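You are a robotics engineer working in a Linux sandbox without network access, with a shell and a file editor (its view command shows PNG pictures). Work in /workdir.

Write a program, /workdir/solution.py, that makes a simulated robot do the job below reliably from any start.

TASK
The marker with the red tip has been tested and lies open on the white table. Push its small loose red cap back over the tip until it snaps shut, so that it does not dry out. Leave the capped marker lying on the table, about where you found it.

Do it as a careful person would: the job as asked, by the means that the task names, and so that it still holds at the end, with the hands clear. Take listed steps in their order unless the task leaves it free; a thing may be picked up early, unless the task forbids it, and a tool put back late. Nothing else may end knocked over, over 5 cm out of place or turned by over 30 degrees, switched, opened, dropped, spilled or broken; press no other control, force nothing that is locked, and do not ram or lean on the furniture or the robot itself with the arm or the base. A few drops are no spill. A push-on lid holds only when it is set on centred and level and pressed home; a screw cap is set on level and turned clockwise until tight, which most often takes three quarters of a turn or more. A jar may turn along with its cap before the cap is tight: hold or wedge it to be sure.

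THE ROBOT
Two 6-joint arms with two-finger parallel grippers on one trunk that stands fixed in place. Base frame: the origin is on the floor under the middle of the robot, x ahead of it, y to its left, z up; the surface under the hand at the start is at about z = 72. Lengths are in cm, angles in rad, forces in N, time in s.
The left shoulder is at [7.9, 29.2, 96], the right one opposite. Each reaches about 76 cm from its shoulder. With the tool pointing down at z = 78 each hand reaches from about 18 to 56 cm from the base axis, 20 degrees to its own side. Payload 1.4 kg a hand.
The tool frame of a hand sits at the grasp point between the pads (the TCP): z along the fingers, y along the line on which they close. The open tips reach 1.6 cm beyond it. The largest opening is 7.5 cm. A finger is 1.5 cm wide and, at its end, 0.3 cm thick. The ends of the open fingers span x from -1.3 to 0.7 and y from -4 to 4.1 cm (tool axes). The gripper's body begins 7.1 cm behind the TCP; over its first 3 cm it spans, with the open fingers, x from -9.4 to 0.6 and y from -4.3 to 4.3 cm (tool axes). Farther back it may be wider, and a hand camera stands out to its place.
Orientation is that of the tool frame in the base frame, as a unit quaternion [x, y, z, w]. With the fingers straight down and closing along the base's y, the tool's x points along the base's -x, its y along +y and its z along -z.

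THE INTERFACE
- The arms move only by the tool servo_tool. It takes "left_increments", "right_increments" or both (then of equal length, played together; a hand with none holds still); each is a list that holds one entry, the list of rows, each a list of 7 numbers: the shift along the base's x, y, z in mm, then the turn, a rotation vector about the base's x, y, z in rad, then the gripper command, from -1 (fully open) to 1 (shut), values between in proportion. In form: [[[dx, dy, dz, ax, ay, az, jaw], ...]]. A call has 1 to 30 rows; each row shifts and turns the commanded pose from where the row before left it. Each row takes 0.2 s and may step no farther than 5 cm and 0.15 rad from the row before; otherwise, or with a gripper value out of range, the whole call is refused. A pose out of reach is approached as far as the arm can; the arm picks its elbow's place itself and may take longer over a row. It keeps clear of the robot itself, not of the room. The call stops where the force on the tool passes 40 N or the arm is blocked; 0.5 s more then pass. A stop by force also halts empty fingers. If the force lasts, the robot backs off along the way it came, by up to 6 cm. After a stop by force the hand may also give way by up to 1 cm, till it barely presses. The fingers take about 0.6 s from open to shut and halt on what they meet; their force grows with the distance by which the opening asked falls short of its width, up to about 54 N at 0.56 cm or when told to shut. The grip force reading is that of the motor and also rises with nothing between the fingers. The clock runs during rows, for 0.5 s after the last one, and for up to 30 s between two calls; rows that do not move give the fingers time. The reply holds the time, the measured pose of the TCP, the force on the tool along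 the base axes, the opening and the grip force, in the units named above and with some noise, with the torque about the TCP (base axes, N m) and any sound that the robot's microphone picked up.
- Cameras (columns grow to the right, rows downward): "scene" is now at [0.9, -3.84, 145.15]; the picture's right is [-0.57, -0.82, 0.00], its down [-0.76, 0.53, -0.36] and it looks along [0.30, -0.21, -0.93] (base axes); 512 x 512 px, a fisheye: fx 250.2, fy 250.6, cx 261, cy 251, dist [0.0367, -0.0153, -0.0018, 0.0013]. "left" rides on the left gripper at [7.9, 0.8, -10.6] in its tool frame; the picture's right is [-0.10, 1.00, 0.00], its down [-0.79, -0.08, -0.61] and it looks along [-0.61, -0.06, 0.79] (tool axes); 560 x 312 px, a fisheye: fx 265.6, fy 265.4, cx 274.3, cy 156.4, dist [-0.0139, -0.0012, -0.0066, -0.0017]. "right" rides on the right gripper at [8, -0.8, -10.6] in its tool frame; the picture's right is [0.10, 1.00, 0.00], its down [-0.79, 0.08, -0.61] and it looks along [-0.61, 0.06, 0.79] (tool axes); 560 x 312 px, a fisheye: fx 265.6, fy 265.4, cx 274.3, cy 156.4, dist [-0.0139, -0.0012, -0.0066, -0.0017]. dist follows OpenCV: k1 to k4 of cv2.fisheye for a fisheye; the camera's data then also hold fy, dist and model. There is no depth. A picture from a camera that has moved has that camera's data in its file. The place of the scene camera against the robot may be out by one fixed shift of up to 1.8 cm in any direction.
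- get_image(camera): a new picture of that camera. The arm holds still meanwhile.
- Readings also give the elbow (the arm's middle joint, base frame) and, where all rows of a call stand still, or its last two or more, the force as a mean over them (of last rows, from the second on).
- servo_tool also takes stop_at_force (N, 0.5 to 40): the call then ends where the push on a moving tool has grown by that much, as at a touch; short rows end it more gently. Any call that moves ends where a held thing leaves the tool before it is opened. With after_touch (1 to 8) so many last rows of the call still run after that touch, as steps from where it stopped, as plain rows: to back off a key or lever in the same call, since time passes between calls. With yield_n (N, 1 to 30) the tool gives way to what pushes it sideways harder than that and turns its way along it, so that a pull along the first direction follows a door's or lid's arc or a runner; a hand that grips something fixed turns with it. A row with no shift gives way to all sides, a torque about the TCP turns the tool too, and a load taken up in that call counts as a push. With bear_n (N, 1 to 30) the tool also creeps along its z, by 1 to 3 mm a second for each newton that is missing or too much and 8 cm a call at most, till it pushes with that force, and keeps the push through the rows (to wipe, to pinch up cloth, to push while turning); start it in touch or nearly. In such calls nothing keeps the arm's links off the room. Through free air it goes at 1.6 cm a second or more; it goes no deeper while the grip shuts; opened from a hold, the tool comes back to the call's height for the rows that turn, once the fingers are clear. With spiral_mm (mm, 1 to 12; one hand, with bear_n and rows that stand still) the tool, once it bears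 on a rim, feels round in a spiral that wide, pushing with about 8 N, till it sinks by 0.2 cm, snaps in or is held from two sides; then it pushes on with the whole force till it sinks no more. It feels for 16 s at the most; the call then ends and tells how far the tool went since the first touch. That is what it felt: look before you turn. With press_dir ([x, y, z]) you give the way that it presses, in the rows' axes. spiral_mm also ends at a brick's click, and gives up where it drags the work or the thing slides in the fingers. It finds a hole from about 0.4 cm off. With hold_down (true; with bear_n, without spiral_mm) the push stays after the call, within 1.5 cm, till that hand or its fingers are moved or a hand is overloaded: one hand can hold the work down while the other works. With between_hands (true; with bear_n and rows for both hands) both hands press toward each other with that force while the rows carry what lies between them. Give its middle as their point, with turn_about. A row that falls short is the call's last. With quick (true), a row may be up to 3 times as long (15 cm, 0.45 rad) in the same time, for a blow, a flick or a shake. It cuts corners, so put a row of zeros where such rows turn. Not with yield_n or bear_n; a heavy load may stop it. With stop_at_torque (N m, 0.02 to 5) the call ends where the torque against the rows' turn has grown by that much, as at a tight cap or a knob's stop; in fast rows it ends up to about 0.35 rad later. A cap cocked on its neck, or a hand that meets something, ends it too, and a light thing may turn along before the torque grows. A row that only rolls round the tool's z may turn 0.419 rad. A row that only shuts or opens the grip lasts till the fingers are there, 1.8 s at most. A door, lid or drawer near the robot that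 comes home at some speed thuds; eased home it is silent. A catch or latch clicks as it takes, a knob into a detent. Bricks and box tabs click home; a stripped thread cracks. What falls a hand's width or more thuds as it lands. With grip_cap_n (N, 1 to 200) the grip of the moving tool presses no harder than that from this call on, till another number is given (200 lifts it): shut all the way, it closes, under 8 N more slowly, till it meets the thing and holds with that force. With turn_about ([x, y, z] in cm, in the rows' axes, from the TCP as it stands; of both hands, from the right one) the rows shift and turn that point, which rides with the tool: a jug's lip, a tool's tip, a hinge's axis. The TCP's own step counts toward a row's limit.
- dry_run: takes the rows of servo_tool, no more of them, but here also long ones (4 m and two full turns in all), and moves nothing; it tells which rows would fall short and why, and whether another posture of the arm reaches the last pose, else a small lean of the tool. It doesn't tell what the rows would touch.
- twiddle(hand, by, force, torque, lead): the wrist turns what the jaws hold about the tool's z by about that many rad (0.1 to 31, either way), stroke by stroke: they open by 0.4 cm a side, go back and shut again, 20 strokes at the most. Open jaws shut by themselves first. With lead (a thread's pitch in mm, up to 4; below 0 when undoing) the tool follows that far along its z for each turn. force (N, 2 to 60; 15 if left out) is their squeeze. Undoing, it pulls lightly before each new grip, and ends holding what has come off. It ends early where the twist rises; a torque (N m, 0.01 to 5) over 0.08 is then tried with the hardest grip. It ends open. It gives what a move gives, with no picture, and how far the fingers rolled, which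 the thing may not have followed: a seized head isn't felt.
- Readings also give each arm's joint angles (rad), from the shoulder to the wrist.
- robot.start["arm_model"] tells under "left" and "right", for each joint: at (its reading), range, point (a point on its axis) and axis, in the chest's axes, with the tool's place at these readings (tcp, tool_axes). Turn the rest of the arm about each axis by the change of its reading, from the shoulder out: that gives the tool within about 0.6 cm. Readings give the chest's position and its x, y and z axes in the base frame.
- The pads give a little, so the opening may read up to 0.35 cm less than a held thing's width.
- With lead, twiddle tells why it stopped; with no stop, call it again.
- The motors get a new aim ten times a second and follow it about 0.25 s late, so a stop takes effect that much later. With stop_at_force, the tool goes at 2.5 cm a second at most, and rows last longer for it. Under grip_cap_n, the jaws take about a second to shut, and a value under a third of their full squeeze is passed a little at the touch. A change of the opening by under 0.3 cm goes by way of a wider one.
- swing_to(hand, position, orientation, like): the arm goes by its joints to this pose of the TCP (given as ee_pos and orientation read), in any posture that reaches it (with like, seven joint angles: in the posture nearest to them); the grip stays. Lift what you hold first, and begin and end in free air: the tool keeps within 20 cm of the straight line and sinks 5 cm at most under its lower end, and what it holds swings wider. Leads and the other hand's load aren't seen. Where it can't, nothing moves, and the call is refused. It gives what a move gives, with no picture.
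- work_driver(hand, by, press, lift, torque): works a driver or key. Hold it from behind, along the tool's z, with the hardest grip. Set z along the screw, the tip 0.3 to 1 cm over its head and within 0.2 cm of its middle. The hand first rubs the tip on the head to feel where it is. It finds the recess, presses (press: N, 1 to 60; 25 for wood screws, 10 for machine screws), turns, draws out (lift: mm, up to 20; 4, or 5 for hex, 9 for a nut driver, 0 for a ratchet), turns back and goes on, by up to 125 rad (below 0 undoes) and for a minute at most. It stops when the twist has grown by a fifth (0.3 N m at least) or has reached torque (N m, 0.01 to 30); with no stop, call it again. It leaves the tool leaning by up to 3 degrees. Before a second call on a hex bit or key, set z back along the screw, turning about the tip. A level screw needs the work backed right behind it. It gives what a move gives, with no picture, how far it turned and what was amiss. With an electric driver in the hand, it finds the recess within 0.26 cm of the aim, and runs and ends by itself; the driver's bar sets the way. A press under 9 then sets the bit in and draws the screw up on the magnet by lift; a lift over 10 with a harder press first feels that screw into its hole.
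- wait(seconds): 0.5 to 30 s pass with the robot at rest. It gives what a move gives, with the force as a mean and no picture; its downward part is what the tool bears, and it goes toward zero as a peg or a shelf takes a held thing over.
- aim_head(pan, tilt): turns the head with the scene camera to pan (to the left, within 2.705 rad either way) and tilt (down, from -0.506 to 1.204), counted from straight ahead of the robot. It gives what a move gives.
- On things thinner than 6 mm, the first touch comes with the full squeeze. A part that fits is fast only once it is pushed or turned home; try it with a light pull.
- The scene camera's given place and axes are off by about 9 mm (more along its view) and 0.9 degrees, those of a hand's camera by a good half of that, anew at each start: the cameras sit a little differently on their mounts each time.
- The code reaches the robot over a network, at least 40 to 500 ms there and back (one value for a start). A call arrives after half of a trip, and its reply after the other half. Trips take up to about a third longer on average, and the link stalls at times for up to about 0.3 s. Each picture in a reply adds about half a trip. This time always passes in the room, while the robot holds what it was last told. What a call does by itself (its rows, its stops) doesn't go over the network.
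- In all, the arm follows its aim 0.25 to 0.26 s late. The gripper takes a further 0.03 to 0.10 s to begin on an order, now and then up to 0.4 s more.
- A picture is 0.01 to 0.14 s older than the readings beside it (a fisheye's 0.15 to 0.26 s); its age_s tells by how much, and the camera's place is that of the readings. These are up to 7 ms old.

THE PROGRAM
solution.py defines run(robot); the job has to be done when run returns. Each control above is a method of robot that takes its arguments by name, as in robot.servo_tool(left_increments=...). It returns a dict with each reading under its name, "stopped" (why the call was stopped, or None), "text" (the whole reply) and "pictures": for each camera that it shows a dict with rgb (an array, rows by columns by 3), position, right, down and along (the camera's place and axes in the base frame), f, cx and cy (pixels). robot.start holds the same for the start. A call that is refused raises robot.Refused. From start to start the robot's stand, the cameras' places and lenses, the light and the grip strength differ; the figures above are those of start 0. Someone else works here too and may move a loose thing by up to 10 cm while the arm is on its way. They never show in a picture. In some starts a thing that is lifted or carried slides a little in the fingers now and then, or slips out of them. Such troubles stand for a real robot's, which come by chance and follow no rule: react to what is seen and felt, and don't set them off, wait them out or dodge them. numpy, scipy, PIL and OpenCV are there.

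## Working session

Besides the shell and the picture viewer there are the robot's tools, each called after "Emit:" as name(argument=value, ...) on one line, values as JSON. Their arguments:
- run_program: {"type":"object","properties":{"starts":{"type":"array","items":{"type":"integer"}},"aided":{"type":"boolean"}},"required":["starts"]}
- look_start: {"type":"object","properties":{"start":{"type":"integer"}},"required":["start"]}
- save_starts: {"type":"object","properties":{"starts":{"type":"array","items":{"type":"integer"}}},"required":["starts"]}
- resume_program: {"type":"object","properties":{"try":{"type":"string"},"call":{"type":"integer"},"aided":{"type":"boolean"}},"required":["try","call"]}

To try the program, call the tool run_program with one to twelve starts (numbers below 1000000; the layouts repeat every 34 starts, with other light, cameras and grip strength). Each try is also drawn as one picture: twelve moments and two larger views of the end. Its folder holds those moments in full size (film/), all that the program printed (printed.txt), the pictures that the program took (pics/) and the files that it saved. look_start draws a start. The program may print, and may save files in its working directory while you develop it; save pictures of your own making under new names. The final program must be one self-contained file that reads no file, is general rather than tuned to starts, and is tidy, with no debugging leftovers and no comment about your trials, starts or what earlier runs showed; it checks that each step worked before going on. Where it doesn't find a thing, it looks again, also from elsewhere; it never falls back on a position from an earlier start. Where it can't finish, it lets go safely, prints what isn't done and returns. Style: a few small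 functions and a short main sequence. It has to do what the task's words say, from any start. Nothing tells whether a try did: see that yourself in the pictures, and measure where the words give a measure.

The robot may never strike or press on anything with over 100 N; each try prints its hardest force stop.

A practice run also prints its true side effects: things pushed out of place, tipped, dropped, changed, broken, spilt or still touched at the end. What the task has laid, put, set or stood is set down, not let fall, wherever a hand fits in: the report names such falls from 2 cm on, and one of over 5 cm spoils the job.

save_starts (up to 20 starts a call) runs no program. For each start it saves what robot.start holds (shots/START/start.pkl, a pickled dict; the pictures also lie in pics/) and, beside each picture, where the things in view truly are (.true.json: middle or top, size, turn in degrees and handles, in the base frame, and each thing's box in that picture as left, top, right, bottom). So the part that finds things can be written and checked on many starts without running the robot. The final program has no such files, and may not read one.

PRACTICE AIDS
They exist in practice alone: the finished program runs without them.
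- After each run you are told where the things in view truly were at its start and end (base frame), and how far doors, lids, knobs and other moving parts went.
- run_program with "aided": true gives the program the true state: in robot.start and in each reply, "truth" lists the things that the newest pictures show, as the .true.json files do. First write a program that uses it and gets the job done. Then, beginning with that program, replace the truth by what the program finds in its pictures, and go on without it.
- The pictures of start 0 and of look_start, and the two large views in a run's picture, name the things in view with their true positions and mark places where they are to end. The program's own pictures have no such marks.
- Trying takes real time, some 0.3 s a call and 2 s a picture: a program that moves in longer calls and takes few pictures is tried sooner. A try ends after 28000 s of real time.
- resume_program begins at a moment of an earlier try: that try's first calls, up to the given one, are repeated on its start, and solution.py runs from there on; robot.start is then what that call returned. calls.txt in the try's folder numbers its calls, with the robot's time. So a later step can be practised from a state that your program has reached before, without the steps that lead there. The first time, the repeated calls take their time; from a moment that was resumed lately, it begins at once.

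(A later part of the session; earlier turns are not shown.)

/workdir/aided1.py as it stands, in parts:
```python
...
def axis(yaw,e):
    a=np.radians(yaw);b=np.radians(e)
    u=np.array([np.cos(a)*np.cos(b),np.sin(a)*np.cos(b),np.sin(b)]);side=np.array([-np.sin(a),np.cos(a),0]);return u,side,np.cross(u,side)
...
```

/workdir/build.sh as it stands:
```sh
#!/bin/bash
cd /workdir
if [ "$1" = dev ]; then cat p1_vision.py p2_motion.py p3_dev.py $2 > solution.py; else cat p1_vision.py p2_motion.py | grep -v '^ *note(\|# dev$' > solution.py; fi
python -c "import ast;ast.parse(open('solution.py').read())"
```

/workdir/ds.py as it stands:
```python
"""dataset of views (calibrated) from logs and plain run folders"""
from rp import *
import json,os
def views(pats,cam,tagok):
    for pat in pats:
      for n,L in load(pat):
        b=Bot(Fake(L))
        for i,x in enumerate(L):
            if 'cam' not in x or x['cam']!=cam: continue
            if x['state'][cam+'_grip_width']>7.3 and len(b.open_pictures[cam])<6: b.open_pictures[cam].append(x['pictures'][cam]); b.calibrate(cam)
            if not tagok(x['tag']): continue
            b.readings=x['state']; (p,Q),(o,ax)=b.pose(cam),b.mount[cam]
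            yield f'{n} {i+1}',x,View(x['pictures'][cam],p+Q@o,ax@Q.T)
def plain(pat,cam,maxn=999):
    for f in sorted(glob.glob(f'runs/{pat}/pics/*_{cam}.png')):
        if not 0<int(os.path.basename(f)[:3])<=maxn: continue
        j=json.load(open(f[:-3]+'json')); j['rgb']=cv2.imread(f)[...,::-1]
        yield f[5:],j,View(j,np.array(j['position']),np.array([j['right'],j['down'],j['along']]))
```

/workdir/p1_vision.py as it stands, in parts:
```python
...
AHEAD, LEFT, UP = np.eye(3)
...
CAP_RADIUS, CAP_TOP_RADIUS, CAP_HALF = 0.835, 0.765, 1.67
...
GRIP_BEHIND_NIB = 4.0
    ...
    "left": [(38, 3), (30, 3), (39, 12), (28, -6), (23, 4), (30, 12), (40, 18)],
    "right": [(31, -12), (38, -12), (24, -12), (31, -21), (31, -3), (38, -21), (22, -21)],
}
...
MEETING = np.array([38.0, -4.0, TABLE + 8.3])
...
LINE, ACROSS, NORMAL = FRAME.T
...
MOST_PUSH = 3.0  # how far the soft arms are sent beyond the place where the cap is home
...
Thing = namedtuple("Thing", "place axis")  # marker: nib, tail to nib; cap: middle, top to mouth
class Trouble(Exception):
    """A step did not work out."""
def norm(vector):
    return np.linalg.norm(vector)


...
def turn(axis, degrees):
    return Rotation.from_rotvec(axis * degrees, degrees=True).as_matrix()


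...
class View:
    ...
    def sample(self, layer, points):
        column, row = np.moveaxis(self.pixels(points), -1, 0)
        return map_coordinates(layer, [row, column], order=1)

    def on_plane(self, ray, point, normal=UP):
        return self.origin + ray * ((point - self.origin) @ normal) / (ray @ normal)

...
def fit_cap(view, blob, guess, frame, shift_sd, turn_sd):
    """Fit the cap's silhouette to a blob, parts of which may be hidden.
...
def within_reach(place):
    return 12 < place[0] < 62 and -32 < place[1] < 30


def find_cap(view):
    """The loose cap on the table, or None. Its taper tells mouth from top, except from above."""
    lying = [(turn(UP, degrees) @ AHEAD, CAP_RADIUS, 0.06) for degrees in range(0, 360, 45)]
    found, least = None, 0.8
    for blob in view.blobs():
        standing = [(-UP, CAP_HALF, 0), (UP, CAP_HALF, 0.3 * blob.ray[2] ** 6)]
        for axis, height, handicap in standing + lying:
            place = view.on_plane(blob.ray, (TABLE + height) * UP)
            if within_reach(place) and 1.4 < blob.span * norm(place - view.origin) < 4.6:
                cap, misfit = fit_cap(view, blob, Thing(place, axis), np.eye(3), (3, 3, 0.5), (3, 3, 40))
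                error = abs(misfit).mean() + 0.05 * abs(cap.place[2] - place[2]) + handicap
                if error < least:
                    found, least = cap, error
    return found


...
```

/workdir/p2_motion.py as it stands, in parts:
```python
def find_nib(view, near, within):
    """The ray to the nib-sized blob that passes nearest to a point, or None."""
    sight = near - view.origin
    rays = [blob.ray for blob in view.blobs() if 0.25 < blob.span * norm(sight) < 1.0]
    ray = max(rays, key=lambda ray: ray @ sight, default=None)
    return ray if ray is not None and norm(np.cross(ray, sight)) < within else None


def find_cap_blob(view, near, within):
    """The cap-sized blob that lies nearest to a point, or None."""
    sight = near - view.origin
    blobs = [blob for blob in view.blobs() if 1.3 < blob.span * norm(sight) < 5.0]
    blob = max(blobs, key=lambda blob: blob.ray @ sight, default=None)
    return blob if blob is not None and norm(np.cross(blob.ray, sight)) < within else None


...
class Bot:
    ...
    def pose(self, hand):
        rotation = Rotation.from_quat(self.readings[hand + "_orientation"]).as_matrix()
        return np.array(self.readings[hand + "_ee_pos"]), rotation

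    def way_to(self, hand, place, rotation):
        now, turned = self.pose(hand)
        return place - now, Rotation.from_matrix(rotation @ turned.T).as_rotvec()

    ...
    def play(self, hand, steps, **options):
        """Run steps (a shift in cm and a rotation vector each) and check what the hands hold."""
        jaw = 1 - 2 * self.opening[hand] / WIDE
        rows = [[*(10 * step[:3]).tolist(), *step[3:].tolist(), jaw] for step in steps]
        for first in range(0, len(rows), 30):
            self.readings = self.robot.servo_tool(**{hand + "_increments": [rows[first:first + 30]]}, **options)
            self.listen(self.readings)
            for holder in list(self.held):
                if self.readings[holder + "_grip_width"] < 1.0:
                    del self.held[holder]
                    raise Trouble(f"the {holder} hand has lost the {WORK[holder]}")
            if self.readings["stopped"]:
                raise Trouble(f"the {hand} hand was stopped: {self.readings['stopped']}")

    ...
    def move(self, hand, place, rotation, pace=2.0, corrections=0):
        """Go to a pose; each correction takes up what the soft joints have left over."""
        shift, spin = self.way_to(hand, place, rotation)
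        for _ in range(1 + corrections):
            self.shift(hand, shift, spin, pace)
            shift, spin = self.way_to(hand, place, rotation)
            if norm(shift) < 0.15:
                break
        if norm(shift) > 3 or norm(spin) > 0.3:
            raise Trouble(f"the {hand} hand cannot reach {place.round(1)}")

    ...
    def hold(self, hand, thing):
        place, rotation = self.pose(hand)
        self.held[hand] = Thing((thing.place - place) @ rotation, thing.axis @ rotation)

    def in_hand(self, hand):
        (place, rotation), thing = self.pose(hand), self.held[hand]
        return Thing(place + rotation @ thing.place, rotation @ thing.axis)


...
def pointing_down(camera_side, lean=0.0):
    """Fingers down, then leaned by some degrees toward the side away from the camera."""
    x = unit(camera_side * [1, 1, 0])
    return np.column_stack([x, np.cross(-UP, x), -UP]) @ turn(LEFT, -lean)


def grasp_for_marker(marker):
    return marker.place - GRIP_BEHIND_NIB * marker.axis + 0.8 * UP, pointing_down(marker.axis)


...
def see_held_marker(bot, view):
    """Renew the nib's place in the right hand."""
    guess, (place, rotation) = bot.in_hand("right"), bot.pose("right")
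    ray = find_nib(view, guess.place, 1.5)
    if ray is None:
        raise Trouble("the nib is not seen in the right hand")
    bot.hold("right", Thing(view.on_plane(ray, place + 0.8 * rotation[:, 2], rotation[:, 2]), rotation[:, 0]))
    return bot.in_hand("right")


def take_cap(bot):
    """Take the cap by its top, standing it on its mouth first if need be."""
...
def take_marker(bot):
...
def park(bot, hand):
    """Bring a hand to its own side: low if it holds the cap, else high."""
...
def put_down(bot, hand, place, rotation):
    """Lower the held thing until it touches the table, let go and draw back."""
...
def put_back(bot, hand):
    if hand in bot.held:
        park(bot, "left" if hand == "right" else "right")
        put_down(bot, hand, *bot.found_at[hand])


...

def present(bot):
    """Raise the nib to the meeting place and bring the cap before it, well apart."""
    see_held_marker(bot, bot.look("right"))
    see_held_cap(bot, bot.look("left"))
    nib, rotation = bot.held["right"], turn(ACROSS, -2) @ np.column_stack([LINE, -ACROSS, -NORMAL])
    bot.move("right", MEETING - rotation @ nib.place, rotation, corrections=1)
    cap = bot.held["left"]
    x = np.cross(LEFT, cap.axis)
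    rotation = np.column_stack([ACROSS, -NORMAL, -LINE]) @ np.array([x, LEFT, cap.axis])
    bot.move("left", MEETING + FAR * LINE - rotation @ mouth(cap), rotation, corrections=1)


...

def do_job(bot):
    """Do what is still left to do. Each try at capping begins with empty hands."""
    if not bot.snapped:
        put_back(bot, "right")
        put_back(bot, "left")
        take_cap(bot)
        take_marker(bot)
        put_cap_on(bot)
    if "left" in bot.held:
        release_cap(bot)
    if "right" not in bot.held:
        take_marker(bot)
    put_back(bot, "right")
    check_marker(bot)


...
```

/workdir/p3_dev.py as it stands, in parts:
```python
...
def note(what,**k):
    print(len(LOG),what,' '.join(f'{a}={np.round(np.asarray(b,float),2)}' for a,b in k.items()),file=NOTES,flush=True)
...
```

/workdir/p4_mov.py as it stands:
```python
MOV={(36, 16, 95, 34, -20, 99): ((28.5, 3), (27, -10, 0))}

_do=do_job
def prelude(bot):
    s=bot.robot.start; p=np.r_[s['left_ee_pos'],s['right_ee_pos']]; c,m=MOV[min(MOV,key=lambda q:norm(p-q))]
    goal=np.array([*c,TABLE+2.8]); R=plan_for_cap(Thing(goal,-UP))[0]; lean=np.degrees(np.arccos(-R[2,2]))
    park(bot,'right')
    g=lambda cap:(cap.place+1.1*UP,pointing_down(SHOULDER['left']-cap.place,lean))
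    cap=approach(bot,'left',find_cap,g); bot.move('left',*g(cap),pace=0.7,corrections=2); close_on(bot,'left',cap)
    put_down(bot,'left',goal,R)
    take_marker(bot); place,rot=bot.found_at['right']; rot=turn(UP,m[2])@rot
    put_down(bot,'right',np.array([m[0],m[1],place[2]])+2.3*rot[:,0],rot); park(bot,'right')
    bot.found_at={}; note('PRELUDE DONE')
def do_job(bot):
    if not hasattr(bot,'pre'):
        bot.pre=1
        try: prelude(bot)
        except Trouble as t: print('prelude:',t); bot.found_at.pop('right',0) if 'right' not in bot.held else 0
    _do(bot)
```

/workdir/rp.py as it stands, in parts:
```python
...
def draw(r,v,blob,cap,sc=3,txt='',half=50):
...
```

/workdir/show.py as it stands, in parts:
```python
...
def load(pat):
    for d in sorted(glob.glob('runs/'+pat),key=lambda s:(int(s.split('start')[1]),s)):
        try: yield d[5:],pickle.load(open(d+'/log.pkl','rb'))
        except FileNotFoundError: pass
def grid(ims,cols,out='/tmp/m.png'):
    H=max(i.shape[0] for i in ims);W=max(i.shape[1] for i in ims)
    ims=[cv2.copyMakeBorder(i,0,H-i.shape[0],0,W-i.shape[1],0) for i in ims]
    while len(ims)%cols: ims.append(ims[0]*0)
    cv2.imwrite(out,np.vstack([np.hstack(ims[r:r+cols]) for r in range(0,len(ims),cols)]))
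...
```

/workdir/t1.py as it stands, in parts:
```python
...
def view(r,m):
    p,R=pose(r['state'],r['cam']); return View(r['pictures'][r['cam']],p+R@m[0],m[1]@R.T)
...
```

```bash
cd /workdir && cat runs/020_start0/dry.txt; echo; diff runs/020_start0/dry.txt runs/020_start4/dry.txt; ./build.sh
```

```text
right y -2 lean 0 20B 22B 24B 26B 27. 28. 29.
right y -2 lean -10 20B 22B 24. 26. 27. 28. 29.
right y -2 lean -20 20B 22. 24. 26. 27. 28. 29.
right y -2 lean -28 20. 22. 24. 26. 27. 28. 29.
right y -10 lean 0 20B 22B 24B 26B 27. 28. 29.
right y -10 lean -10 20B 22B 24. 26. 27. 28. 29.
right y -10 lean -20 20B 22. 24. 26. 27. 28. 29.
right y -10 lean -28 20. 22. 24. 26. 27. 28. 29.
right y -20 lean 0 20B 22B 24B 26B 27. 28. 29.
right y -20 lean -10 20B 22B 24. 26. 27. 28. 29.
right y -20 lean -20 20B 22. 24. 26. 27. 28. 29.
right y -20 lean -28 20. 22. 24. 26. 27. 28. 29.
left 28 4 ['.', '.', '.']
left 29 8 ['.', '.', '.']
left 31 11 ['.', '.', '.']
left 34 13 ['.', '.', '.']
left 38 14 ['.', '.', '.']
left 31 -3 ['.', '.', '.']
left 35 -6 ['.', '.', '.']
left 43 -11 ['.', '.', '.']
left 58 4 ['.', '.', '.']
left 55 -3 ['.', '.', '.']
left 50 -8 ['.', '.', '.']
```

```bash
cd /workdir && python - <<'E'
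def sub(f,a,b):
    s=open(f).read(); assert s.count(a)==1,(a,s.count(a)); open(f,'w').write(s.replace(a,b))
sub('p2_motion.py','''        shift, spin = self.way_to(hand, place, rotation)
        for _ in range(1 + corrections):
            self.shift(hand, shift, spin, pace)
            shift, spin = self.way_to(hand, place, rotation)
''','''        spin, fingers = self.way_to(hand, place, rotation)[1], self.pose(hand)[1][:, 2]
        if abs(spin @ fingers) > 2:  # a long roll made while leaning would swing the wrist too wide
            self.shift(hand, np.zeros(3), fingers * (spin @ fingers))
        for _ in range(1 + corrections):
            self.shift(hand, *self.way_to(hand, place, rotation), pace)
            shift, spin = self.way_to(hand, place, rotation)
''')
sub('p2_motion.py','''    return marker.place - GRIP_BEHIND_NIB * marker.axis + 0.8 * UP, pointing_down(marker.axis)
''','''    """The right hand's pose, leaned back where its camera would meet the robot's body."""
    crowding = 20.3 - (marker.place + 4 * marker.axis)[0]
    rotation = pointing_down(marker.axis, -np.clip(3.5 * crowding, 0, 28))
    return marker.place - GRIP_BEHIND_NIB * marker.axis + 0.8 * UP, rotation
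''')
sub('p2_motion.py','''    guess, (place, rotation) = bot.in_hand("right"), bot.pose("right")
    ray = find_nib(view, guess.place, 1.5)
    if ray is None:
        raise Trouble("the nib is not seen in the right hand")
    bot.hold("right", Thing(view.on_plane(ray, place + 0.8 * rotation[:, 2], rotation[:, 2]), rotation[:, 0]))
    return bot.in_hand("right")
''','''    guess, (place, rotation) = bot.in_hand("right"), bot.pose("right")
    ray = find_nib(view, guess.place, 1.5)
    if ray is None:
        raise Trouble("the nib is not seen in the right hand")
    down = np.cross(guess.axis, rotation[:, 1])
    bot.hold("right", Thing(view.on_plane(ray, place + 0.8 * down, down), guess.axis))
''')
sub('p2_motion.py','''    nib, rotation = bot.held["right"], turn(ACROSS, -2) @ np.column_stack([LINE, -ACROSS, -NORMAL])
    bot.move("right", MEETING - rotation @ nib.place, rotation, corrections=1)
    cap = bot.held["left"]
    x = np.cross(LEFT, cap.axis)
    rotation = np.column_stack([ACROSS, -NORMAL, -LINE]) @ np.array([x, LEFT, cap.axis])
    bot.move''','''    nib, cap = bot.held["right"], bot.held["left"]
    rotation = turn(ACROSS, -2) @ aligning(nib.axis, LINE, -ACROSS)
    bot.move("right", MEETING - rotation @ nib.place, rotation, corrections=1)
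    rotation = aligning(cap.axis, -LINE, -NORMAL)
    bot.move''')
sub('p2_motion.py','''def present(bot):''','''def aligning(axis, along, closing):
    """The hand's rotation that turns a held axis along one way and the tool's y along another."""
    return Rotation.align_vectors([along, closing], [axis, LEFT])[0].as_matrix()


def present(bot):''')
sub('p1_vision.py','[(31, -12), (38, -12), (24, -12), (31, -21), (31, -3), (38, -21), (22, -21)]','[(31, -12), (24, -12), (38, -12), (31, -21), (31, -3), (38, -21), (22, -21)]')
E
python - <<'E'
from rp import *
# new present rotations equal the old ones for the usual grips; largest roll in plain runs
print(abs(aligning(AHEAD,LINE,-ACROSS)-np.column_stack([LINE,-ACROSS,-NORMAL])).max())
a=turn(LEFT,20)@UP; print(abs(aligning(a,-LINE,-NORMAL)-np.column_stack([ACROSS,-NORMAL,-LINE])@np.array([np.cross(LEFT,a),LEFT,a])).max())
m=0
for n,L in load('014*'):
    for r in L:
        if 'call' in r:
            for k,v in r['call'].items():
                if k.endswith('increments'): m=max(m,norm(np.array(v[0])[:,3:6].sum(0)))
print(m)
E
python mkmove.py 0:28.5,3:27,-10,0 4:31,11:23,-9,-10 && python - <<'E'
import pickle
K={n:tuple(round(v) for v in s['left_ee_pos']+s['right_ee_pos']) for n in(0,2,4,5) for s in[pickle.load(open(f'/workdir/shots/{n}/start.pkl','rb'))]}
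s=open('/workdir/p4_mov.py').read().split('def do_job')[0]
s=s.replace("""    take_marker(bot); place,rot=bot.found_at['right']; rot=turn(UP,m[2])@rot
    put_down(bot,'right',np.array([m[0],m[1],place[2]])+2.3*rot[:,0],rot); park(bot,'right')
""","""    global grasp_for_marker
    real=grasp_for_marker; ax=turn(UP,m[2])@-AHEAD; p2,R2=real(Thing(np.array([m[0],m[1],72.8])+6.4*ax,ax)); ln=np.degrees(np.arccos(-R2[2,2]))
    grasp_for_marker=lambda k:(real(k)[0],pointing_down(k.axis,-ln))
    take_marker(bot); grasp_for_marker=real
    put_down(bot,'right',p2,R2); park(bot,'right')
""")
s+=f'K={K!r}\n'+'''
def do_job(bot):
    global find_cap,MOST_PUSH,press_home
    if not hasattr(bot,'pre'):
        bot.pre=1; s=bot.robot.start; p=np.r_[s['left_ee_pos'],s['right_ee_pos']]; n=min(K,key=lambda q:norm(p-K[q]))
        if n in(0,4): prelude(bot)
        if n in(2,5):
            real=find_cap
            def flipped(view):
                c=real(view); return c and Thing(c.place,-c.axis)
            find_cap=flipped
            try: take_cap(bot); put_back(bot,'left')
            finally: find_cap=real; note('PRELUDE DONE')
    _do(bot)
'''
open('/workdir/p4_mix.py','w').write(s)
E
./build.sh dev p4_mix.py
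```

```text
5.551115123125783e-17
3.3306690738754696e-16
1.4020108003393763
```

Emit:
run_program(starts=[0,2,4,5], aided=true)

```text
start 0: the program ran to its end; ended at 213 s after 157 calls; force stops 0; side effects: none; picture: runs/021_start0/film.png
truly, at the start (base frame, cm): marker middle [31.4, -10.0, 72.8], turned -90.0 degrees; refill pot cap middle [40.5, -27.5, 77.2], turned -2.0 degrees; ruler middle [38.8, 24.0, 72.1], turned -88.0 degrees; marker cap middle [38.0, 4.0, 73.7], turned -90.0 degrees; ink refill pot middle [40.5, -27.5, 74.8], turned -2.0 degrees; refill pot cap middle [41.0, -35.5, 77.2], turned -16.0 degrees; ink refill pot middle [41.0, -35.5, 74.8], turned -16.0 degrees; refill pot cap middle [40.0, -43.5, 77.2], turned -32.0 degrees; ink refill pot middle [40.0, -43.5, 74.8], turned -32.0 degrees; paper strip middle [63.1, 22.6, 72.4], its own corners [[48.2, 27.2, 72.0], [48.3, 17.9, 73.8], [78.0, 18.2, 73.3], [77.9, 27.6, 72.0]], 100% lying open; marker cap middle [37.8, 51.8, 73.2], turned 178.0 degrees; marker cap middle [44.1, 51.8, 73.2], turned 2.0 degrees
truly, at the end (base frame, cm): marker middle [26.9, -11.6, 72.8], turned -96.0 degrees; marker cap middle [21.4, -11.2, 72.9], turned 85.0 degrees; ruler middle [38.8, 24.0, 72.1], turned -88.0 degrees; refill pot cap middle [40.5, -27.5, 77.2], turned -2.0 degrees; ink refill pot middle [40.5, -27.5, 74.8], turned -2.0 degrees; refill pot cap middle [41.0, -35.5, 77.2], turned -16.0 degrees; ink refill pot middle [41.0, -35.5, 74.8], turned -16.0 degrees; refill pot cap middle [40.0, -43.5, 77.2], turned -32.0 degrees; ink refill pot middle [40.0, -43.5, 74.8], turned -32.0 degrees; paper strip middle [63.1, 22.6, 72.4], its own corners [[48.2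, 27.2, 72.0], [48.3, 17.9, 73.8], [78.0, 18.2, 73.3], [77.9, 27.6, 72.0]], 100% lying open; marker cap middle [37.8, 51.8, 73.2], turned 178.0 degrees; marker cap middle [44.1, 51.8, 73.2], turned 2.0 degrees; marker middle [40.8, 56.7, 73.1], turned -2.0 degrees
The marker is capped and lies where it was found.

start 2: the program ran to its end; ended at 372 s after 229 calls; force stops 0; side effects: none; picture: runs/021_start2/film.png
truly, at the start (base frame, cm): marker middle [36.4, -15.0, 72.8], turned -90.0 degrees; refill pot cap middle [45.5, -32.5, 77.2], turned -2.0 degrees; ink refill pot middle [45.5, -32.5, 74.8], turned -2.0 degrees; refill pot cap middle [46.0, -40.5, 77.2], turned -16.0 degrees; marker cap middle [43.0, -1.0, 73.7], turned -90.0 degrees; ink refill pot middle [46.0, -40.5, 74.8], turned -16.0 degrees; refill pot cap middle [45.0, -48.5, 77.2], turned -32.0 degrees; ruler middle [43.8, 19.0, 72.1], turned -88.0 degrees; ink refill pot middle [45.0, -48.5, 74.8], turned -32.0 degrees
truly, at the end (base frame, cm): marker middle [36.2, -15.3, 72.8], turned -91.0 degrees; marker cap middle [30.7, -15.2, 72.9], turned 88.0 degrees; refill pot cap middle [45.5, -32.5, 77.2], turned -2.0 degrees; ink refill pot middle [45.5, -32.5, 74.8], turned -2.0 degrees; ruler middle [43.8, 19.0, 72.1], turned -88.0 degrees; refill pot cap middle [46.0, -40.5, 77.2], turned -16.0 degrees; ink refill pot middle [46.0, -40.5, 74.8], turned -16.0 degrees; refill pot cap middle [45.0, -48.5, 77.2], turned -32.0 degrees; ink refill pot middle [45.0, -48.5, 74.8], turned -32.0 degrees; marker cap middle [42.8, 46.8, 73.2], turned 178.0 degrees; marker cap middle [49.1, 46.8, 73.2], turned 2.0 degrees; paper strip middle [68.1, 17.6, 72.4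], its own corners [[53.2, 22.2, 72.0], [53.3, 12.9, 73.8], [83.0, 13.2, 73.3], [82.9, 22.6, 72.0]], 100% lying open; marker middle [45.8, 51.7, 73.1], turned -2.0 degrees; marker middle [42.8, 52.3, 73.1], turned 178.0 degrees; tray of untested markers middle [47.5, 52.0, 72.7], turned -90.0 degrees; marker middle [49.1, 52.3, 73.1], turned 2.0 degrees
Setback: the left hand does not get over the cap.
The marker is capped and lies where it was found.

start 4: the program ran to its end; ended at 183 s after 144 calls; force stops 0; side effects: marker red was pushed out of place; picture: runs/021_start4/film.png
truly, at the start (base frame, cm): marker middle [31.4, -10.0, 72.8], turned -90.0 degrees; marker cap middle [38.0, 4.0, 73.7], turned -90.0 degrees; ruler middle [38.8, 24.0, 72.1], turned -88.0 degrees; refill pot cap middle [40.5, -27.5, 77.2], turned -2.0 degrees; ink refill pot middle [40.5, -27.5, 74.8], turned -2.0 degrees; refill pot cap middle [41.0, -35.5, 77.2], turned -16.0 degrees; paper strip middle [63.1, 22.6, 72.4], its own corners [[48.2, 27.2, 72.0], [48.3, 17.9, 73.8], [78.0, 18.2, 73.3], [77.9, 27.6, 72.0]], 100% lying open; ink refill pot middle [41.0, -35.5, 74.8], turned -16.0 degrees; refill pot cap middle [40.0, -43.5, 77.2], turned -32.0 degrees; ink refill pot middle [40.0, -43.5, 74.8], turned -32.0 degrees; marker cap middle [37.8, 51.8, 73.2], turned 178.0 degrees; marker cap middle [44.1, 51.8, 73.2], turned 2.0 degrees
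truly, at the end (base frame, cm): marker middle [23.5, -9.1, 72.8], turned -104.0 degrees; marker cap middle [18.2, -7.8, 72.9], turned 76.0 degrees; ruler middle [38.8, 24.0, 72.1], turned -88.0 degrees; refill pot cap middle [40.5, -27.5, 77.2], turned -2.0 degrees; ink refill pot middle [40.5, -27.5, 74.8], turned -2.0 degrees; refill pot cap middle [41.0, -35.5, 77.2], turned -16.0 degrees; ink refill pot middle [41.0, -35.5, 74.8], turned -16.0 degrees; paper strip middle [63.1, 22.6, 72.4], its own corners [[48.2, 27.2, 72.0], [48.3, 17.9, 73.8], [78.0, 18.2, 73.3], [77.9, 27.6, 72.0]], 100% lying open; refill pot cap middle [40.0, -43.5, 77.2], turned -32.0 degrees; ink refill pot middle [40.0, -43.5, 74.8], turned -32.0 degrees; marker cap middle [37.8, 51.8, 73.2], turned 178.0 degrees; marker cap middle [44.1, 51.8, 73.2], turned 2.0 degrees; marker middle [40.8, 56.7, 73.1], turned -2.0 degrees
The marker is capped and lies where it was found.

start 5: the program ran to its end; ended at 356 s after 269 calls; force stops 0; side effects: none; picture: runs/021_start5/film.png
truly, at the start (base frame, cm): marker middle [36.4, -10.0, 72.8], turned -90.0 degrees; refill pot cap middle [45.5, -27.5, 77.2], turned -2.0 degrees; ink refill pot middle [45.5, -27.5, 74.8], turned -2.0 degrees; marker cap middle [43.0, 4.0, 73.7], turned -90.0 degrees; refill pot cap middle [46.0, -35.5, 77.2], turned -16.0 degrees; ruler middle [43.8, 24.0, 72.1], turned -88.0 degrees; ink refill pot middle [46.0, -35.5, 74.8], turned -16.0 degrees; refill pot cap middle [45.0, -43.5, 77.2], turned -32.0 degrees; ink refill pot middle [45.0, -43.5, 74.8], turned -32.0 degrees; paper strip middle [68.1, 22.6, 72.4], its own corners [[53.2, 27.2, 72.0], [53.3, 17.9, 73.8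], [83.0, 18.2, 73.3], [82.9, 27.6, 72.0]], 100% lying open
truly, at the end (base frame, cm): marker middle [36.4, -9.1, 72.8], turned -87.0 degrees; marker cap middle [30.8, -9.4, 72.9], turned 93.0 degrees; refill pot cap middle [45.5, -27.5, 77.2], turned -2.0 degrees; ink refill pot middle [45.5, -27.5, 74.8], turned -2.0 degrees; ruler middle [43.8, 24.0, 72.1], turned -88.0 degrees; refill pot cap middle [46.0, -35.5, 77.2], turned -16.0 degrees; ink refill pot middle [46.0, -35.5, 74.8], turned -16.0 degrees; refill pot cap middle [45.0, -43.5, 77.2], turned -32.0 degrees; ink refill pot middle [45.0, -43.5, 74.8], turned -32.0 degrees; paper strip middle [68.1, 22.6, 72.4], its own corners [[53.2, 27.2, 72.0], [53.3, 17.9, 73.8], [83.0, 18.2, 73.3], [82.9, 27.6, 72.0]], 100% lying open; marker cap middle [42.8, 51.8, 73.2], turned 178.0 degrees; marker cap middle [49.1, 51.8, 73.2], turned 2.0 degrees
Setback: the left hand does not get over the cap.
Setback: the left hand does not get over the cap.
The marker is capped and lies where it was found.
```

```bash
cd /workdir; F="s/servo_tool//; s/out of reach, approached as far as the arm can//; s/m\[[^]]*\] [0-9]* //"; for s in 0 4; do echo == $s;  grep 'PRELUDE\|reach\|heard\|line \|pushed\|check \|pic right take' runs/021_start$s/notes.txt | sed "s/servo_tool//"| cut -c1-150; done; for s in 2 5; do echo == $s;  grep 'cap place\|PRELUDE\|reach\|heard\|pic left take' runs/021_start$s/notes.txt | sed "$F"| cut -c1-150 | awk '/pic left/{k=$(NF-3)$(NF-2)$(NF-1)$NF; if(k==p){printf " %s",$1; next}; p=k} {printf "\n%s",$0}'; echo; done
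```

```text
== 0
41 PRELUDE DONE 
59   pic right take_marker/approach/search t=91.0 m[27.1, -11.5, 72.8] 90 c[32.9, 14.7, 78.0] 2 
61   pic right take_marker/approach/search t=92.9 m[27.1, -11.5, 72.8] 90 c[32.9, 14.7, 78.0] 2 
63   pic right take_marker/approach t=95.1 m[27.1, -11.5, 72.8] 90 c[32.9, 14.7, 78.0] 2 
66   pic right take_marker/approach t=98.3 m[27.1, -11.5, 72.8] 90 c[32.9, 14.7, 78.0] 2 
105 line offset=[1.9  0.19 0.02] mis=[1.02 1.54 0.66] yaw=1.76 pitch=-0.97 drift=-1.37
120 line offset=[ 1.68 -0.03 -0.05] mis=[0.94 1.45 0.61] yaw=-0.08 pitch=0.22 drift=-1.2
146 put_cap_on/press_home/shift ['heard: snap'] None 
146 pushed over=1.44 snapped=1.0 offset=[-2.56  0.03 -0.  ]
158 check off=[-0.12 -0.42 -0.1 ] turn=1.23
== 4
40 PRELUDE DONE 
56   pic right take_marker/approach/search t=81.5 m[23.6, -9.7, 72.8] 90 c[32.8, 16.0, 77.3] 2 
58   pic right take_marker/approach/search t=83.3 m[23.6, -9.7, 72.8] 90 c[32.8, 16.0, 77.3] 2 
60   pic right take_marker/approach t=85.5 m[23.6, -9.7, 72.8] 90 c[32.8, 16.0, 77.3] 2 
63   pic right take_marker/approach t=88.3 m[23.6, -9.7, 72.8] 90 c[32.8, 16.0, 77.3] 2 
93 line offset=[ 1.97 -0.01  0.03] mis=[0.23 0.21 0.04] yaw=2.85 pitch=1.91 drift=1.67
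108 line offset=[ 1.69 -0.06 -0.09] mis=[0.17 0.2  0.05] yaw=-0.42 pitch=-0.15 drift=1.47
133 put_cap_on/press_home/shift ['heard: snap'] None 
133 pushed over=0.92 snapped=1.0 offset=[-2.56  0.02  0.22]
145 check off=[-0.27 -0.06 -0.36] turn=0.5
== 2

4   pic left take_cap/approach/search t=3.7 c[43.0, -1.0, 73.7] 0  6 9
9 cap place=[43.36 -1.09 73.87] axis=[0.05 0.01 1.  ]
20   pic left take_cap/approach/search t=34.2 c[37.5, 1.3, 72.8] 91  23 26
26 cap place=[37.67  1.24 73.48] axis=[ 0.77  0.64 -0.08]
40   pic left take_cap/approach/search t=75.9 c[39.1, 1.7, 73.7] 180  42 44 47 50 52 54 56 58 60 62 64
64 PRELUDE DONE  67 69 71 73 75 77 79 81 83 85 87 89 91 94
94 cap place=[39.63  1.66 73.79] axis=[-0.03  0.    1.  ]
107   pic left take_cap/approach/search t=189.8 c[39.4, 2.5, 72.8] 91  110 113
113 cap place=[39.49  2.44 73.47] axis=[0.77 0.64 0.04]
127   pic left take_cap/approach/search t=231.6 c[38.5, 2.1, 73.7] 0  129 132
132 cap place=[38.66  1.74 73.58] axis=[-0.  0. -1.]
218 put_cap_on/press_home/shift ['heard: snap'] None 
== 5

4   pic left take_cap/approach/search t=3.6 c[43.0, 4.0, 73.7] 0  6 9
9 cap place=[43.86  4.16 73.75] axis=[0.16 0.   0.99]
21   pic left take_cap/approach/search t=30.3 c[37.5, 0.6, 72.8] 91  24 27
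27 cap place=[37.89  0.44 73.72] axis=[ 0.7   0.72 -0.  ]
42   pic left take_cap/approach/search t=67.0 c[38.7, 1.7, 73.7] 180  44 46 48 50 52 54 56 58 60 62 64 66
66 PRELUDE DONE  69 71 73 75 77 79 81 83 85 87 89 91 93 95 97 99 101 104 106 108 110 112 114 116 118 120 122 124 126 129
129 cap place=[39.65  1.81 73.77] axis=[-0.02 -0.03  1.  ]
142   pic left take_cap/approach/search t=205.1 c[40.1, 3.0, 72.8] 91  145 148
148 cap place=[40.43  2.77 73.71] axis=[0.76 0.65 0.05]
162   pic left take_cap/approach/search t=241.6 c[38.6, 2.0, 73.7] 0  164 167
167 cap place=[38.83  1.68 73.59] axis=[ 0.02  0.01 -1.  ]
258 put_cap_on/press_home/shift ['heard: snap'] None 
```

```bash
cd /workdir && cat > t12.py <<'E'
from ds import *
ims=[]
for n,x,v in views(['021_start2','021_start5'],'left',lambda t:'approach' in t):
    if x['T']['c']['tilt']<170 or int(n.split()[1]) not in(40,42,44,46,47,48,50,91,94,126,129): continue
    c0=np.array(x['T']['c']['centre']); b=find_cap_blob(v,c0,3)
    p=v.on_plane(b.ray,73.67*UP); e=[]
    for ax in(-UP,UP):
        cap,mis=fit_cap(v,b,Thing(p,ax),np.eye(3),(3,3,.5),(3,3,40)); e+=[abs(mis).mean()+0.05*abs(cap.place[2]-73.67)]
        if ax[2]<0: top=cap.place+CAP_HALF*UP; ratio=v.sample(v.red,top[None])[0]/v.sample(v.red,(cap.place+np.linspace(-1.2,1.6,8)[:,None]*UP)).max()
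    c=find_cap(v)
    print(n,x['tag'][9:],round(np.degrees(np.arccos(-b.ray[2]))),np.round(e,2),round(ratio,2),c and (c.place.round(1),c.axis.round(2)))
    ims.append(draw(x,v,b,c,2.2,n,40))
grid(ims,7)
E
python t12.py
```

```text
021_start2 40 approach/search 17 [0.56 0.4 ] 1.07 (array([38.7,  1.8, 75.6]), array([ 0.16, -0.06, -0.98]))
021_start2 42 approach 65 [0.5  0.35] 0.75 (array([39.5,  1.5, 73.9]), array([-0.01,  0.01,  1.  ]))
021_start2 44 approach 43 [1.07 0.71] 0.47 (array([39.4,  1.5, 73.7]), array([-0.07,  0.01,  1.  ]))
021_start2 47 approach 48 [1.38 1.07] 0.42 None
021_start2 50 approach/search 18 [0.58 0.37] 1.09 (array([38.7,  1.9, 75.8]), array([ 0.18, -0.06, -0.98]))
021_start2 91 approach 66 [0.56 0.4 ] 0.84 (array([39.4,  1.5, 73.9]), array([-0.02, -0.  ,  1.  ]))
021_start2 94 approach 73 [0.75 0.57] 0.12 (array([39.6,  1.7, 73.8]), array([-0.03,  0.  ,  1.  ]))
021_start5 42 approach/search 15 [0.54 0.39] 1.02 (array([38.5,  2.1, 75.5]), array([ 0.15, -0.  , -0.99]))
021_start5 44 approach 64 [0.46 0.32] 0.74 (array([39.6,  1.8, 74. ]), array([-0.02, -0.02,  1.  ]))
021_start5 46 approach 41 [1.27 0.93] 0.43 None
021_start5 48 approach/search 15 [0.55 0.39] 1.03 (array([38.5,  2.2, 75.9]), array([ 0.18, -0.02, -0.98]))
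021_start5 50 approach 63 [0.46 0.31] 0.63 (array([39.5,  1.8, 74. ]), array([-0.  , -0.01,  1.  ]))
021_start5 91 approach 40 [1.27 0.91] 0.4 None
021_start5 126 approach 63 [0.51 0.36] 0.71 (array([39.6,  1.7, 73.9]), array([ 0.  , -0.01,  1.  ]))
021_start5 129 approach 71 [1.07 0.79] 0.03 (array([39.6,  1.8, 73.8]), array([-0.02, -0.03,  1.  ]))
```

View /tmp/m.png

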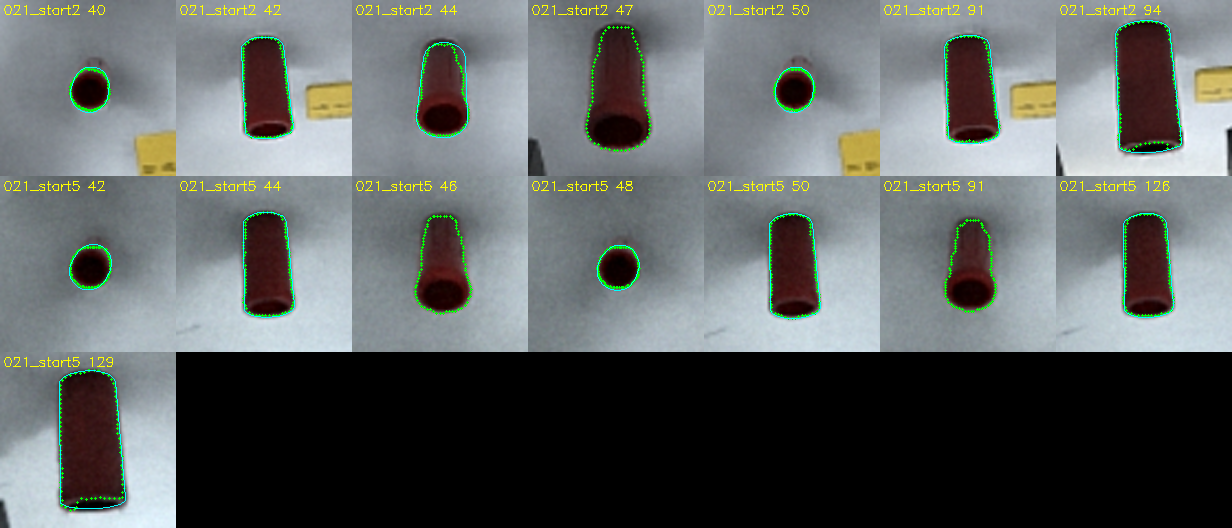

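```bash
cd /workdir && python - <<'E'
def sub(f,a,b):
    s=open(f).read(); assert s.count(a)==1,(a,s.count(a)); open(f,'w').write(s.replace(a,b))
sub('p1_vision.py','''    found, least = None, 0.8
''','''    found, least = None, 0.09
''')
sub('p1_vision.py','''            if within_reach(place) and 1.4 < blob.span * norm(place - view.origin) < 4.6:
                cap, misfit = fit_cap(view, blob, Thing(place, axis), np.eye(3), (3, 3, 0.5), (3, 3, 40))
                error = abs(misfit).mean() + 0.05 * abs(cap.place[2] - place[2]) + handicap
''','''            distance = norm(place - view.origin)
            if within_reach(place) and 1.4 < blob.span * distance < 4.6:
                cap, misfit = fit_cap(view, blob, Thing(place, axis), np.eye(3), (3, 3, 0.5), (3, 3, 40))
                pixels = abs(misfit).mean() + 0.05 * abs(cap.place[2] - place[2]) + handicap
                error = pixels * distance / view.focal
''')
E
cat > t13.py <<'E'
from ds import *
import collections
from multiprocessing import Pool
def job(pat):
    out=[]
    for n,x,v in views([pat],'left',lambda t:'approach' in t):
        if 'c' not in x['T']: continue
        T=x['T']['c']; c0=np.array(T['centre']); px=v.pixels(c0); vis=10<px[0]<550 and 10<px[1]<300
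        c=find_cap(v); tr='down' if T['tilt']<30 else 'up' if T['tilt']>150 else 'lying'
        got='none' if c is None else 'FALSE' if norm((c.place-c0)[:2])>3 else 'down' if c.axis[2]<-.7 else 'up' if c.axis[2]>.7 else 'lying'
        out.append((('search' if 'search' in x['tag'] else 'near',tr,got if vis or got!='none' else 'out of view'),n))
    return out
if __name__=='__main__':
    pats=[d[5:] for d in glob.glob('runs/*') if d[5:8] in('012','013','014','016','017','018','019','021')]
    R=collections.defaultdict(list)
    for o in Pool(6).map(job,pats):
        for k,n in o: R[k].append(n)
    for k in sorted(R): print(k,len(R[k]),R[k][:5] if k[1]!=k[2] and k[2]!='out of view' else '')
E
time OMP_NUM_THREADS=1 python t13.py
```

```text
('near', 'down', 'down') 147 
('near', 'down', 'none') 25 ['018_start0 45', '018_start0 145', '018_start0 151', '018_start0 157', '018_start0 163']
('near', 'lying', 'lying') 64 
('near', 'up', 'none') 6 ['021_start5 71', '021_start5 95', '021_start5 99', '021_start5 106', '021_start5 110']
('near', 'up', 'up') 33 
('search', 'down', 'down') 102 
('search', 'down', 'lying') 1 ['018_start2 44']
('search', 'down', 'out of view') 38 
('search', 'lying', 'lying') 35 
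('search', 'lying', 'out of view') 35 
('search', 'up', 'down') 29 ['021_start5 42', '021_start5 48', '021_start5 54', '021_start5 60', '021_start5 66']
('search', 'up', 'up') 1 
real	0m56.826s
user	1m46.177s
sys	0m1.350s
```

```bash
cd /workdir && sed -i 's/found, least = None, 0.09/found, least = None, 0.11/' p1_vision.py && OMP_NUM_THREADS=1 python t13.py; ./build.sh; python -m pyflakes solution.py 2>&1 | head; awk '{ if (length($0)>110) print FILENAME": "FNR": "length($0) }' solution.py; wc -l solution.py
```

```text
('near', 'down', 'down') 147 
('near', 'down', 'none') 25 ['018_start0 45', '018_start0 145', '018_start0 151', '018_start0 157', '018_start0 163']
('near', 'lying', 'lying') 64 
('near', 'up', 'up') 39 
('search', 'down', 'down') 102 
('search', 'down', 'lying') 1 ['018_start2 44']
('search', 'down', 'out of view') 38 
('search', 'lying', 'down') 5 ['016_start2 223', '016_start2 229', '016_start2 259', '016_start2 266', '016_start2 296']
('search', 'lying', 'lying') 35 
('search', 'lying', 'out of view') 30 
('search', 'up', 'down') 29 ['021_start5 42', '021_start5 48', '021_start5 54', '021_start5 60', '021_start5 66']
('search', 'up', 'up') 1 
python3.13: No module named pyflakes
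solution.py: 273: 112
solution.py: 645: 111
solution.py: 677: 111
689 solution.py
```

```bash
cd /workdir && sed -n '205,400p' solution.py
```

```text
    least, most, behind_nib = (2.4, 4.6, NIB_TO_SHOULDER - CAP_HALF) if capped else (0.25, 1.0, 0)
    found, best = None, 0.035
    for blob in view.blobs():
        front = view.on_plane(blob.ray, (TABLE + BARREL_RADIUS) * UP)
        if within_reach(front) and least < blob.span * norm(front - view.origin) < most:
            axis, score = trace_barrel(view, front, NIB_TO_TAIL - behind_nib)
            score *= view.sample(view.redness, front[None])[0]  # a sliver of the tail is paler
            if score > best:
                found, best = Thing(front + behind_nib * axis, axis), score
    return found


def find_nib(view, near, within):
    """The ray to the nib-sized blob that passes nearest to a point, or None."""
    sight = near - view.origin
    rays = [blob.ray for blob in view.blobs() if 0.25 < blob.span * norm(sight) < 1.0]
    ray = max(rays, key=lambda ray: ray @ sight, default=None)
    return ray if ray is not None and norm(np.cross(ray, sight)) < within else None


def find_cap_blob(view, near, within):
    """The cap-sized blob that lies nearest to a point, or None."""
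    sight = near - view.origin
    blobs = [blob for blob in view.blobs() if 1.3 < blob.span * norm(sight) < 5.0]
    blob = max(blobs, key=lambda blob: blob.ray @ sight, default=None)
    return blob if blob is not None and norm(np.cross(blob.ray, sight)) < within else None


def mouth(cap):
    return cap.place + CAP_HALF * cap.axis


# ---------------------------------------------------------------- the robot

class Bot:
    """The robot, its latest readings and what is known about the work."""

    def __init__(self, robot):
        self.robot, self.readings = robot, robot.start
        self.opening = {"left": WIDE, "right": WIDE}
        self.held = {}  # hand: the thing in its tool frame
        self.found_at = {}  # hand: the pose in which it first took its thing
        self.mismatch = np.zeros(3)  # what the cameras add to the offset that the readings give
        self.snapped = False
        self.mount, self.mount_score, self.open_pictures = {}, {}, {}
        for hand in self.opening:
            picture, (place, rotation) = robot.start["pictures"][hand], self.pose(hand)
            axes = np.array([picture["right"], picture["down"], picture["along"]])
            self.mount[hand] = (picture["position"] - place) @ rotation, axes @ rotation
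            self.mount_score[hand], self.open_pictures[hand] = 0.8, [picture]

    def pose(self, hand):
        rotation = Rotation.from_quat(self.readings[hand + "_orientation"]).as_matrix()
        return np.array(self.readings[hand + "_ee_pos"]), rotation

    def way_to(self, hand, place, rotation):
        now, turned = self.pose(hand)
        return place - now, Rotation.from_matrix(rotation @ turned.T).as_rotvec()

    def listen(self, reply):
        for sound in re.findall(r"\b(snap|pop)\b", " ".join(re.findall("heard:.*", reply["text"]))):
            self.snapped = sound == "snap"

    def play(self, hand, steps, **options):
        """Run steps (a shift in cm and a rotation vector each) and check what the hands hold."""
        jaw = 1 - 2 * self.opening[hand] / WIDE
        rows = [[*(10 * step[:3]).tolist(), *step[3:].tolist(), jaw] for step in steps]
        for first in range(0, len(rows), 30):
            self.readings = self.robot.servo_tool(**{hand + "_increments": [rows[first:first + 30]]}, **options)
            self.listen(self.readings)
            for holder in list(self.held):
                if self.readings[holder + "_grip_width"] < 1.0:
                    del self.held[holder]
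                    raise Trouble(f"the {holder} hand has lost the {WORK[holder]}")
            if self.readings["stopped"]:
                raise Trouble(f"the {hand} hand was stopped: {self.readings['stopped']}")

    def shift(self, hand, shift, spin=np.zeros(3), pace=2.0, **options):
        count = int(max(norm(shift) / pace, norm(spin) / 0.12)) + 1
        self.play(hand, [np.r_[shift, spin] / count] * count + [np.zeros(6)], **options)

    def move(self, hand, place, rotation, pace=2.0, corrections=0):
        """Go to a pose; each correction takes up what the soft joints have left over."""
        spin, fingers = self.way_to(hand, place, rotation)[1], self.pose(hand)[1][:, 2]
        if abs(spin @ fingers) > 2:  # a long roll made while leaning would swing the wrist too wide
            self.shift(hand, np.zeros(3), fingers * (spin @ fingers))
        for _ in range(1 + corrections):
            self.shift(hand, *self.way_to(hand, place, rotation), pace)
            shift, spin = self.way_to(hand, place, rotation)
            if norm(shift) < 0.15:
                break
        if norm(shift) > 3 or norm(spin) > 0.3:
            raise Trouble(f"the {hand} hand cannot reach {place.round(1)}")

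    def set_fingers(self, hand, opening):
        self.opening[hand] = opening
        self.play(hand, np.zeros((4, 6)))

    def touch_down(self, hand):
        self.play(hand, np.zeros((8, 6)), bear_n=2, press_dir=[0, 0, -1])

    def look(self, hand):
        reply = self.robot.get_image(camera=hand)
        self.listen(reply)
        picture = reply["pictures"][hand]
        if self.opening[hand] == WIDE and len(self.open_pictures[hand]) < 6:
            self.open_pictures[hand].append(picture)
            self.calibrate(hand)
        (place, rotation), (origin, axes) = self.pose(hand), self.mount[hand]
        return View(picture, place + rotation @ origin, axes @ rotation.T)

    def calibrate(self, hand):
        """Put the camera where the rays to the two fingertips say that it sits."""
        view = View(self.open_pictures[hand][0], *self.mount[hand])
        tips, score = find_fingertips(self.open_pictures[hand], hand, view.pixels(FINGERTIPS))
        if score > self.mount_score[hand]:
            across = [np.eye(3) - np.outer(ray, ray) for ray in view.rays(tips)]
            origin = np.linalg.solve(sum(across), sum(a @ tip for a, tip in zip(across, FINGERTIPS)))
            self.mount[hand], self.mount_score[hand] = (origin, view.axes), score

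    def hold(self, hand, thing):
        place, rotation = self.pose(hand)
        self.held[hand] = Thing((thing.place - place) @ rotation, thing.axis @ rotation)

    def in_hand(self, hand):
        (place, rotation), thing = self.pose(hand), self.held[hand]
        return Thing(place + rotation @ thing.place, rotation @ thing.axis)


# ---------------------------------------------------------------- picking up and putting down

def pointing_down(camera_side, lean=0.0):
    """Fingers down, then leaned by some degrees toward the side away from the camera."""
    x = unit(camera_side * [1, 1, 0])
    return np.column_stack([x, np.cross(-UP, x), -UP]) @ turn(LEFT, -lean)


def grasp_for_marker(marker):
    """The right hand's pose, leaned back where its camera would meet the robot's body."""
    crowding = 20.3 - (marker.place + 4 * marker.axis)[0]
    rotation = pointing_down(marker.axis, -np.clip(3.5 * crowding, 0, 28))
    return marker.place - GRIP_BEHIND_NIB * marker.axis + 0.8 * UP, rotation


def plan_for_cap(cap):
    """The left hand's rotation for taking the cap, and for letting go of it again (or None).

    A cap that does not stand on its mouth is put right step by step: laid on its side,
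    turned broadside to the arm, stood up.
    """
    inward = (SHOULDER["left"] - cap.place) * [1, 1, 0]
    stretch = max(norm(inward) - 45, 0)
    if cap.axis[2] < -0.7:
        return pointing_down(inward, np.clip(7.5 + 2.5 * stretch, 20, 40)), None
    if cap.axis[2] > 0.7:
        return pointing_down(turn(UP, 45) @ inward, 45), pointing_down(turn(UP, 80) @ inward, -32)
    heading = np.degrees(np.arctan2(np.cross(inward, cap.axis)[2], inward @ cap.axis))
    broadside = np.copysign(102, heading)
    if abs(heading - broadside) < 16 and stretch < 3:
        return pointing_down(cap.axis, -32), pointing_down(turn(UP, 0.45 * broadside) @ inward, 45)
    lean = turn(unit(np.cross(UP, inward)), min(2.5 * stretch, 20))
    rotation = lean @ pointing_down(cap.axis * np.sign(cap.axis @ inward))
    return rotation, turn(UP, broadside - heading) @ rotation


def grasp_for_cap(cap):
    rotation = plan_for_cap(cap)[0]
    if abs(cap.axis[2]) > 0.7:
        return cap.place + 1.1 * UP, rotation
    return cap.place - 1.2 * rotation[:, 2] + 0.3 * UP, rotation


def search(bot, hand, find):
    """Look down on the table from one place after another."""
    bot.opening[hand] = WIDE
    for x, y in LOOKOUTS[hand]:
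        bot.shift(hand, *bot.way_to(hand, [x, y, TABLE + 16], pointing_down(-AHEAD, -10)), pace=3)
        thing = find(bot.look(hand))
        if thing:
            return thing
    raise Trouble(f"the {WORK[hand]} is not found on the table")


def approach(bot, hand, find, grasp_for):
    """Come down over a thing, looking again on the way in case it has been moved."""
    thing, clearance = search(bot, hand, find), HIGH
    for _ in range(8):
        place, rotation = grasp_for(thing)
        bot.opening[hand] = WIDE if clearance == HIGH else NARROW
        bot.move(hand, place - clearance * rotation[:, 2], rotation, corrections=clearance == LOW)
        seen = find(bot.look(hand))
        stayed = seen and norm(seen.place - thing.place) < clearance / 3 and seen.axis @ thing.axis > 0.98
        if stayed and clearance == LOW:
            return seen
        if not stayed and clearance == LOW:
            bot.shift(hand, (LOW - HIGH) * rotation[:, 2])
```

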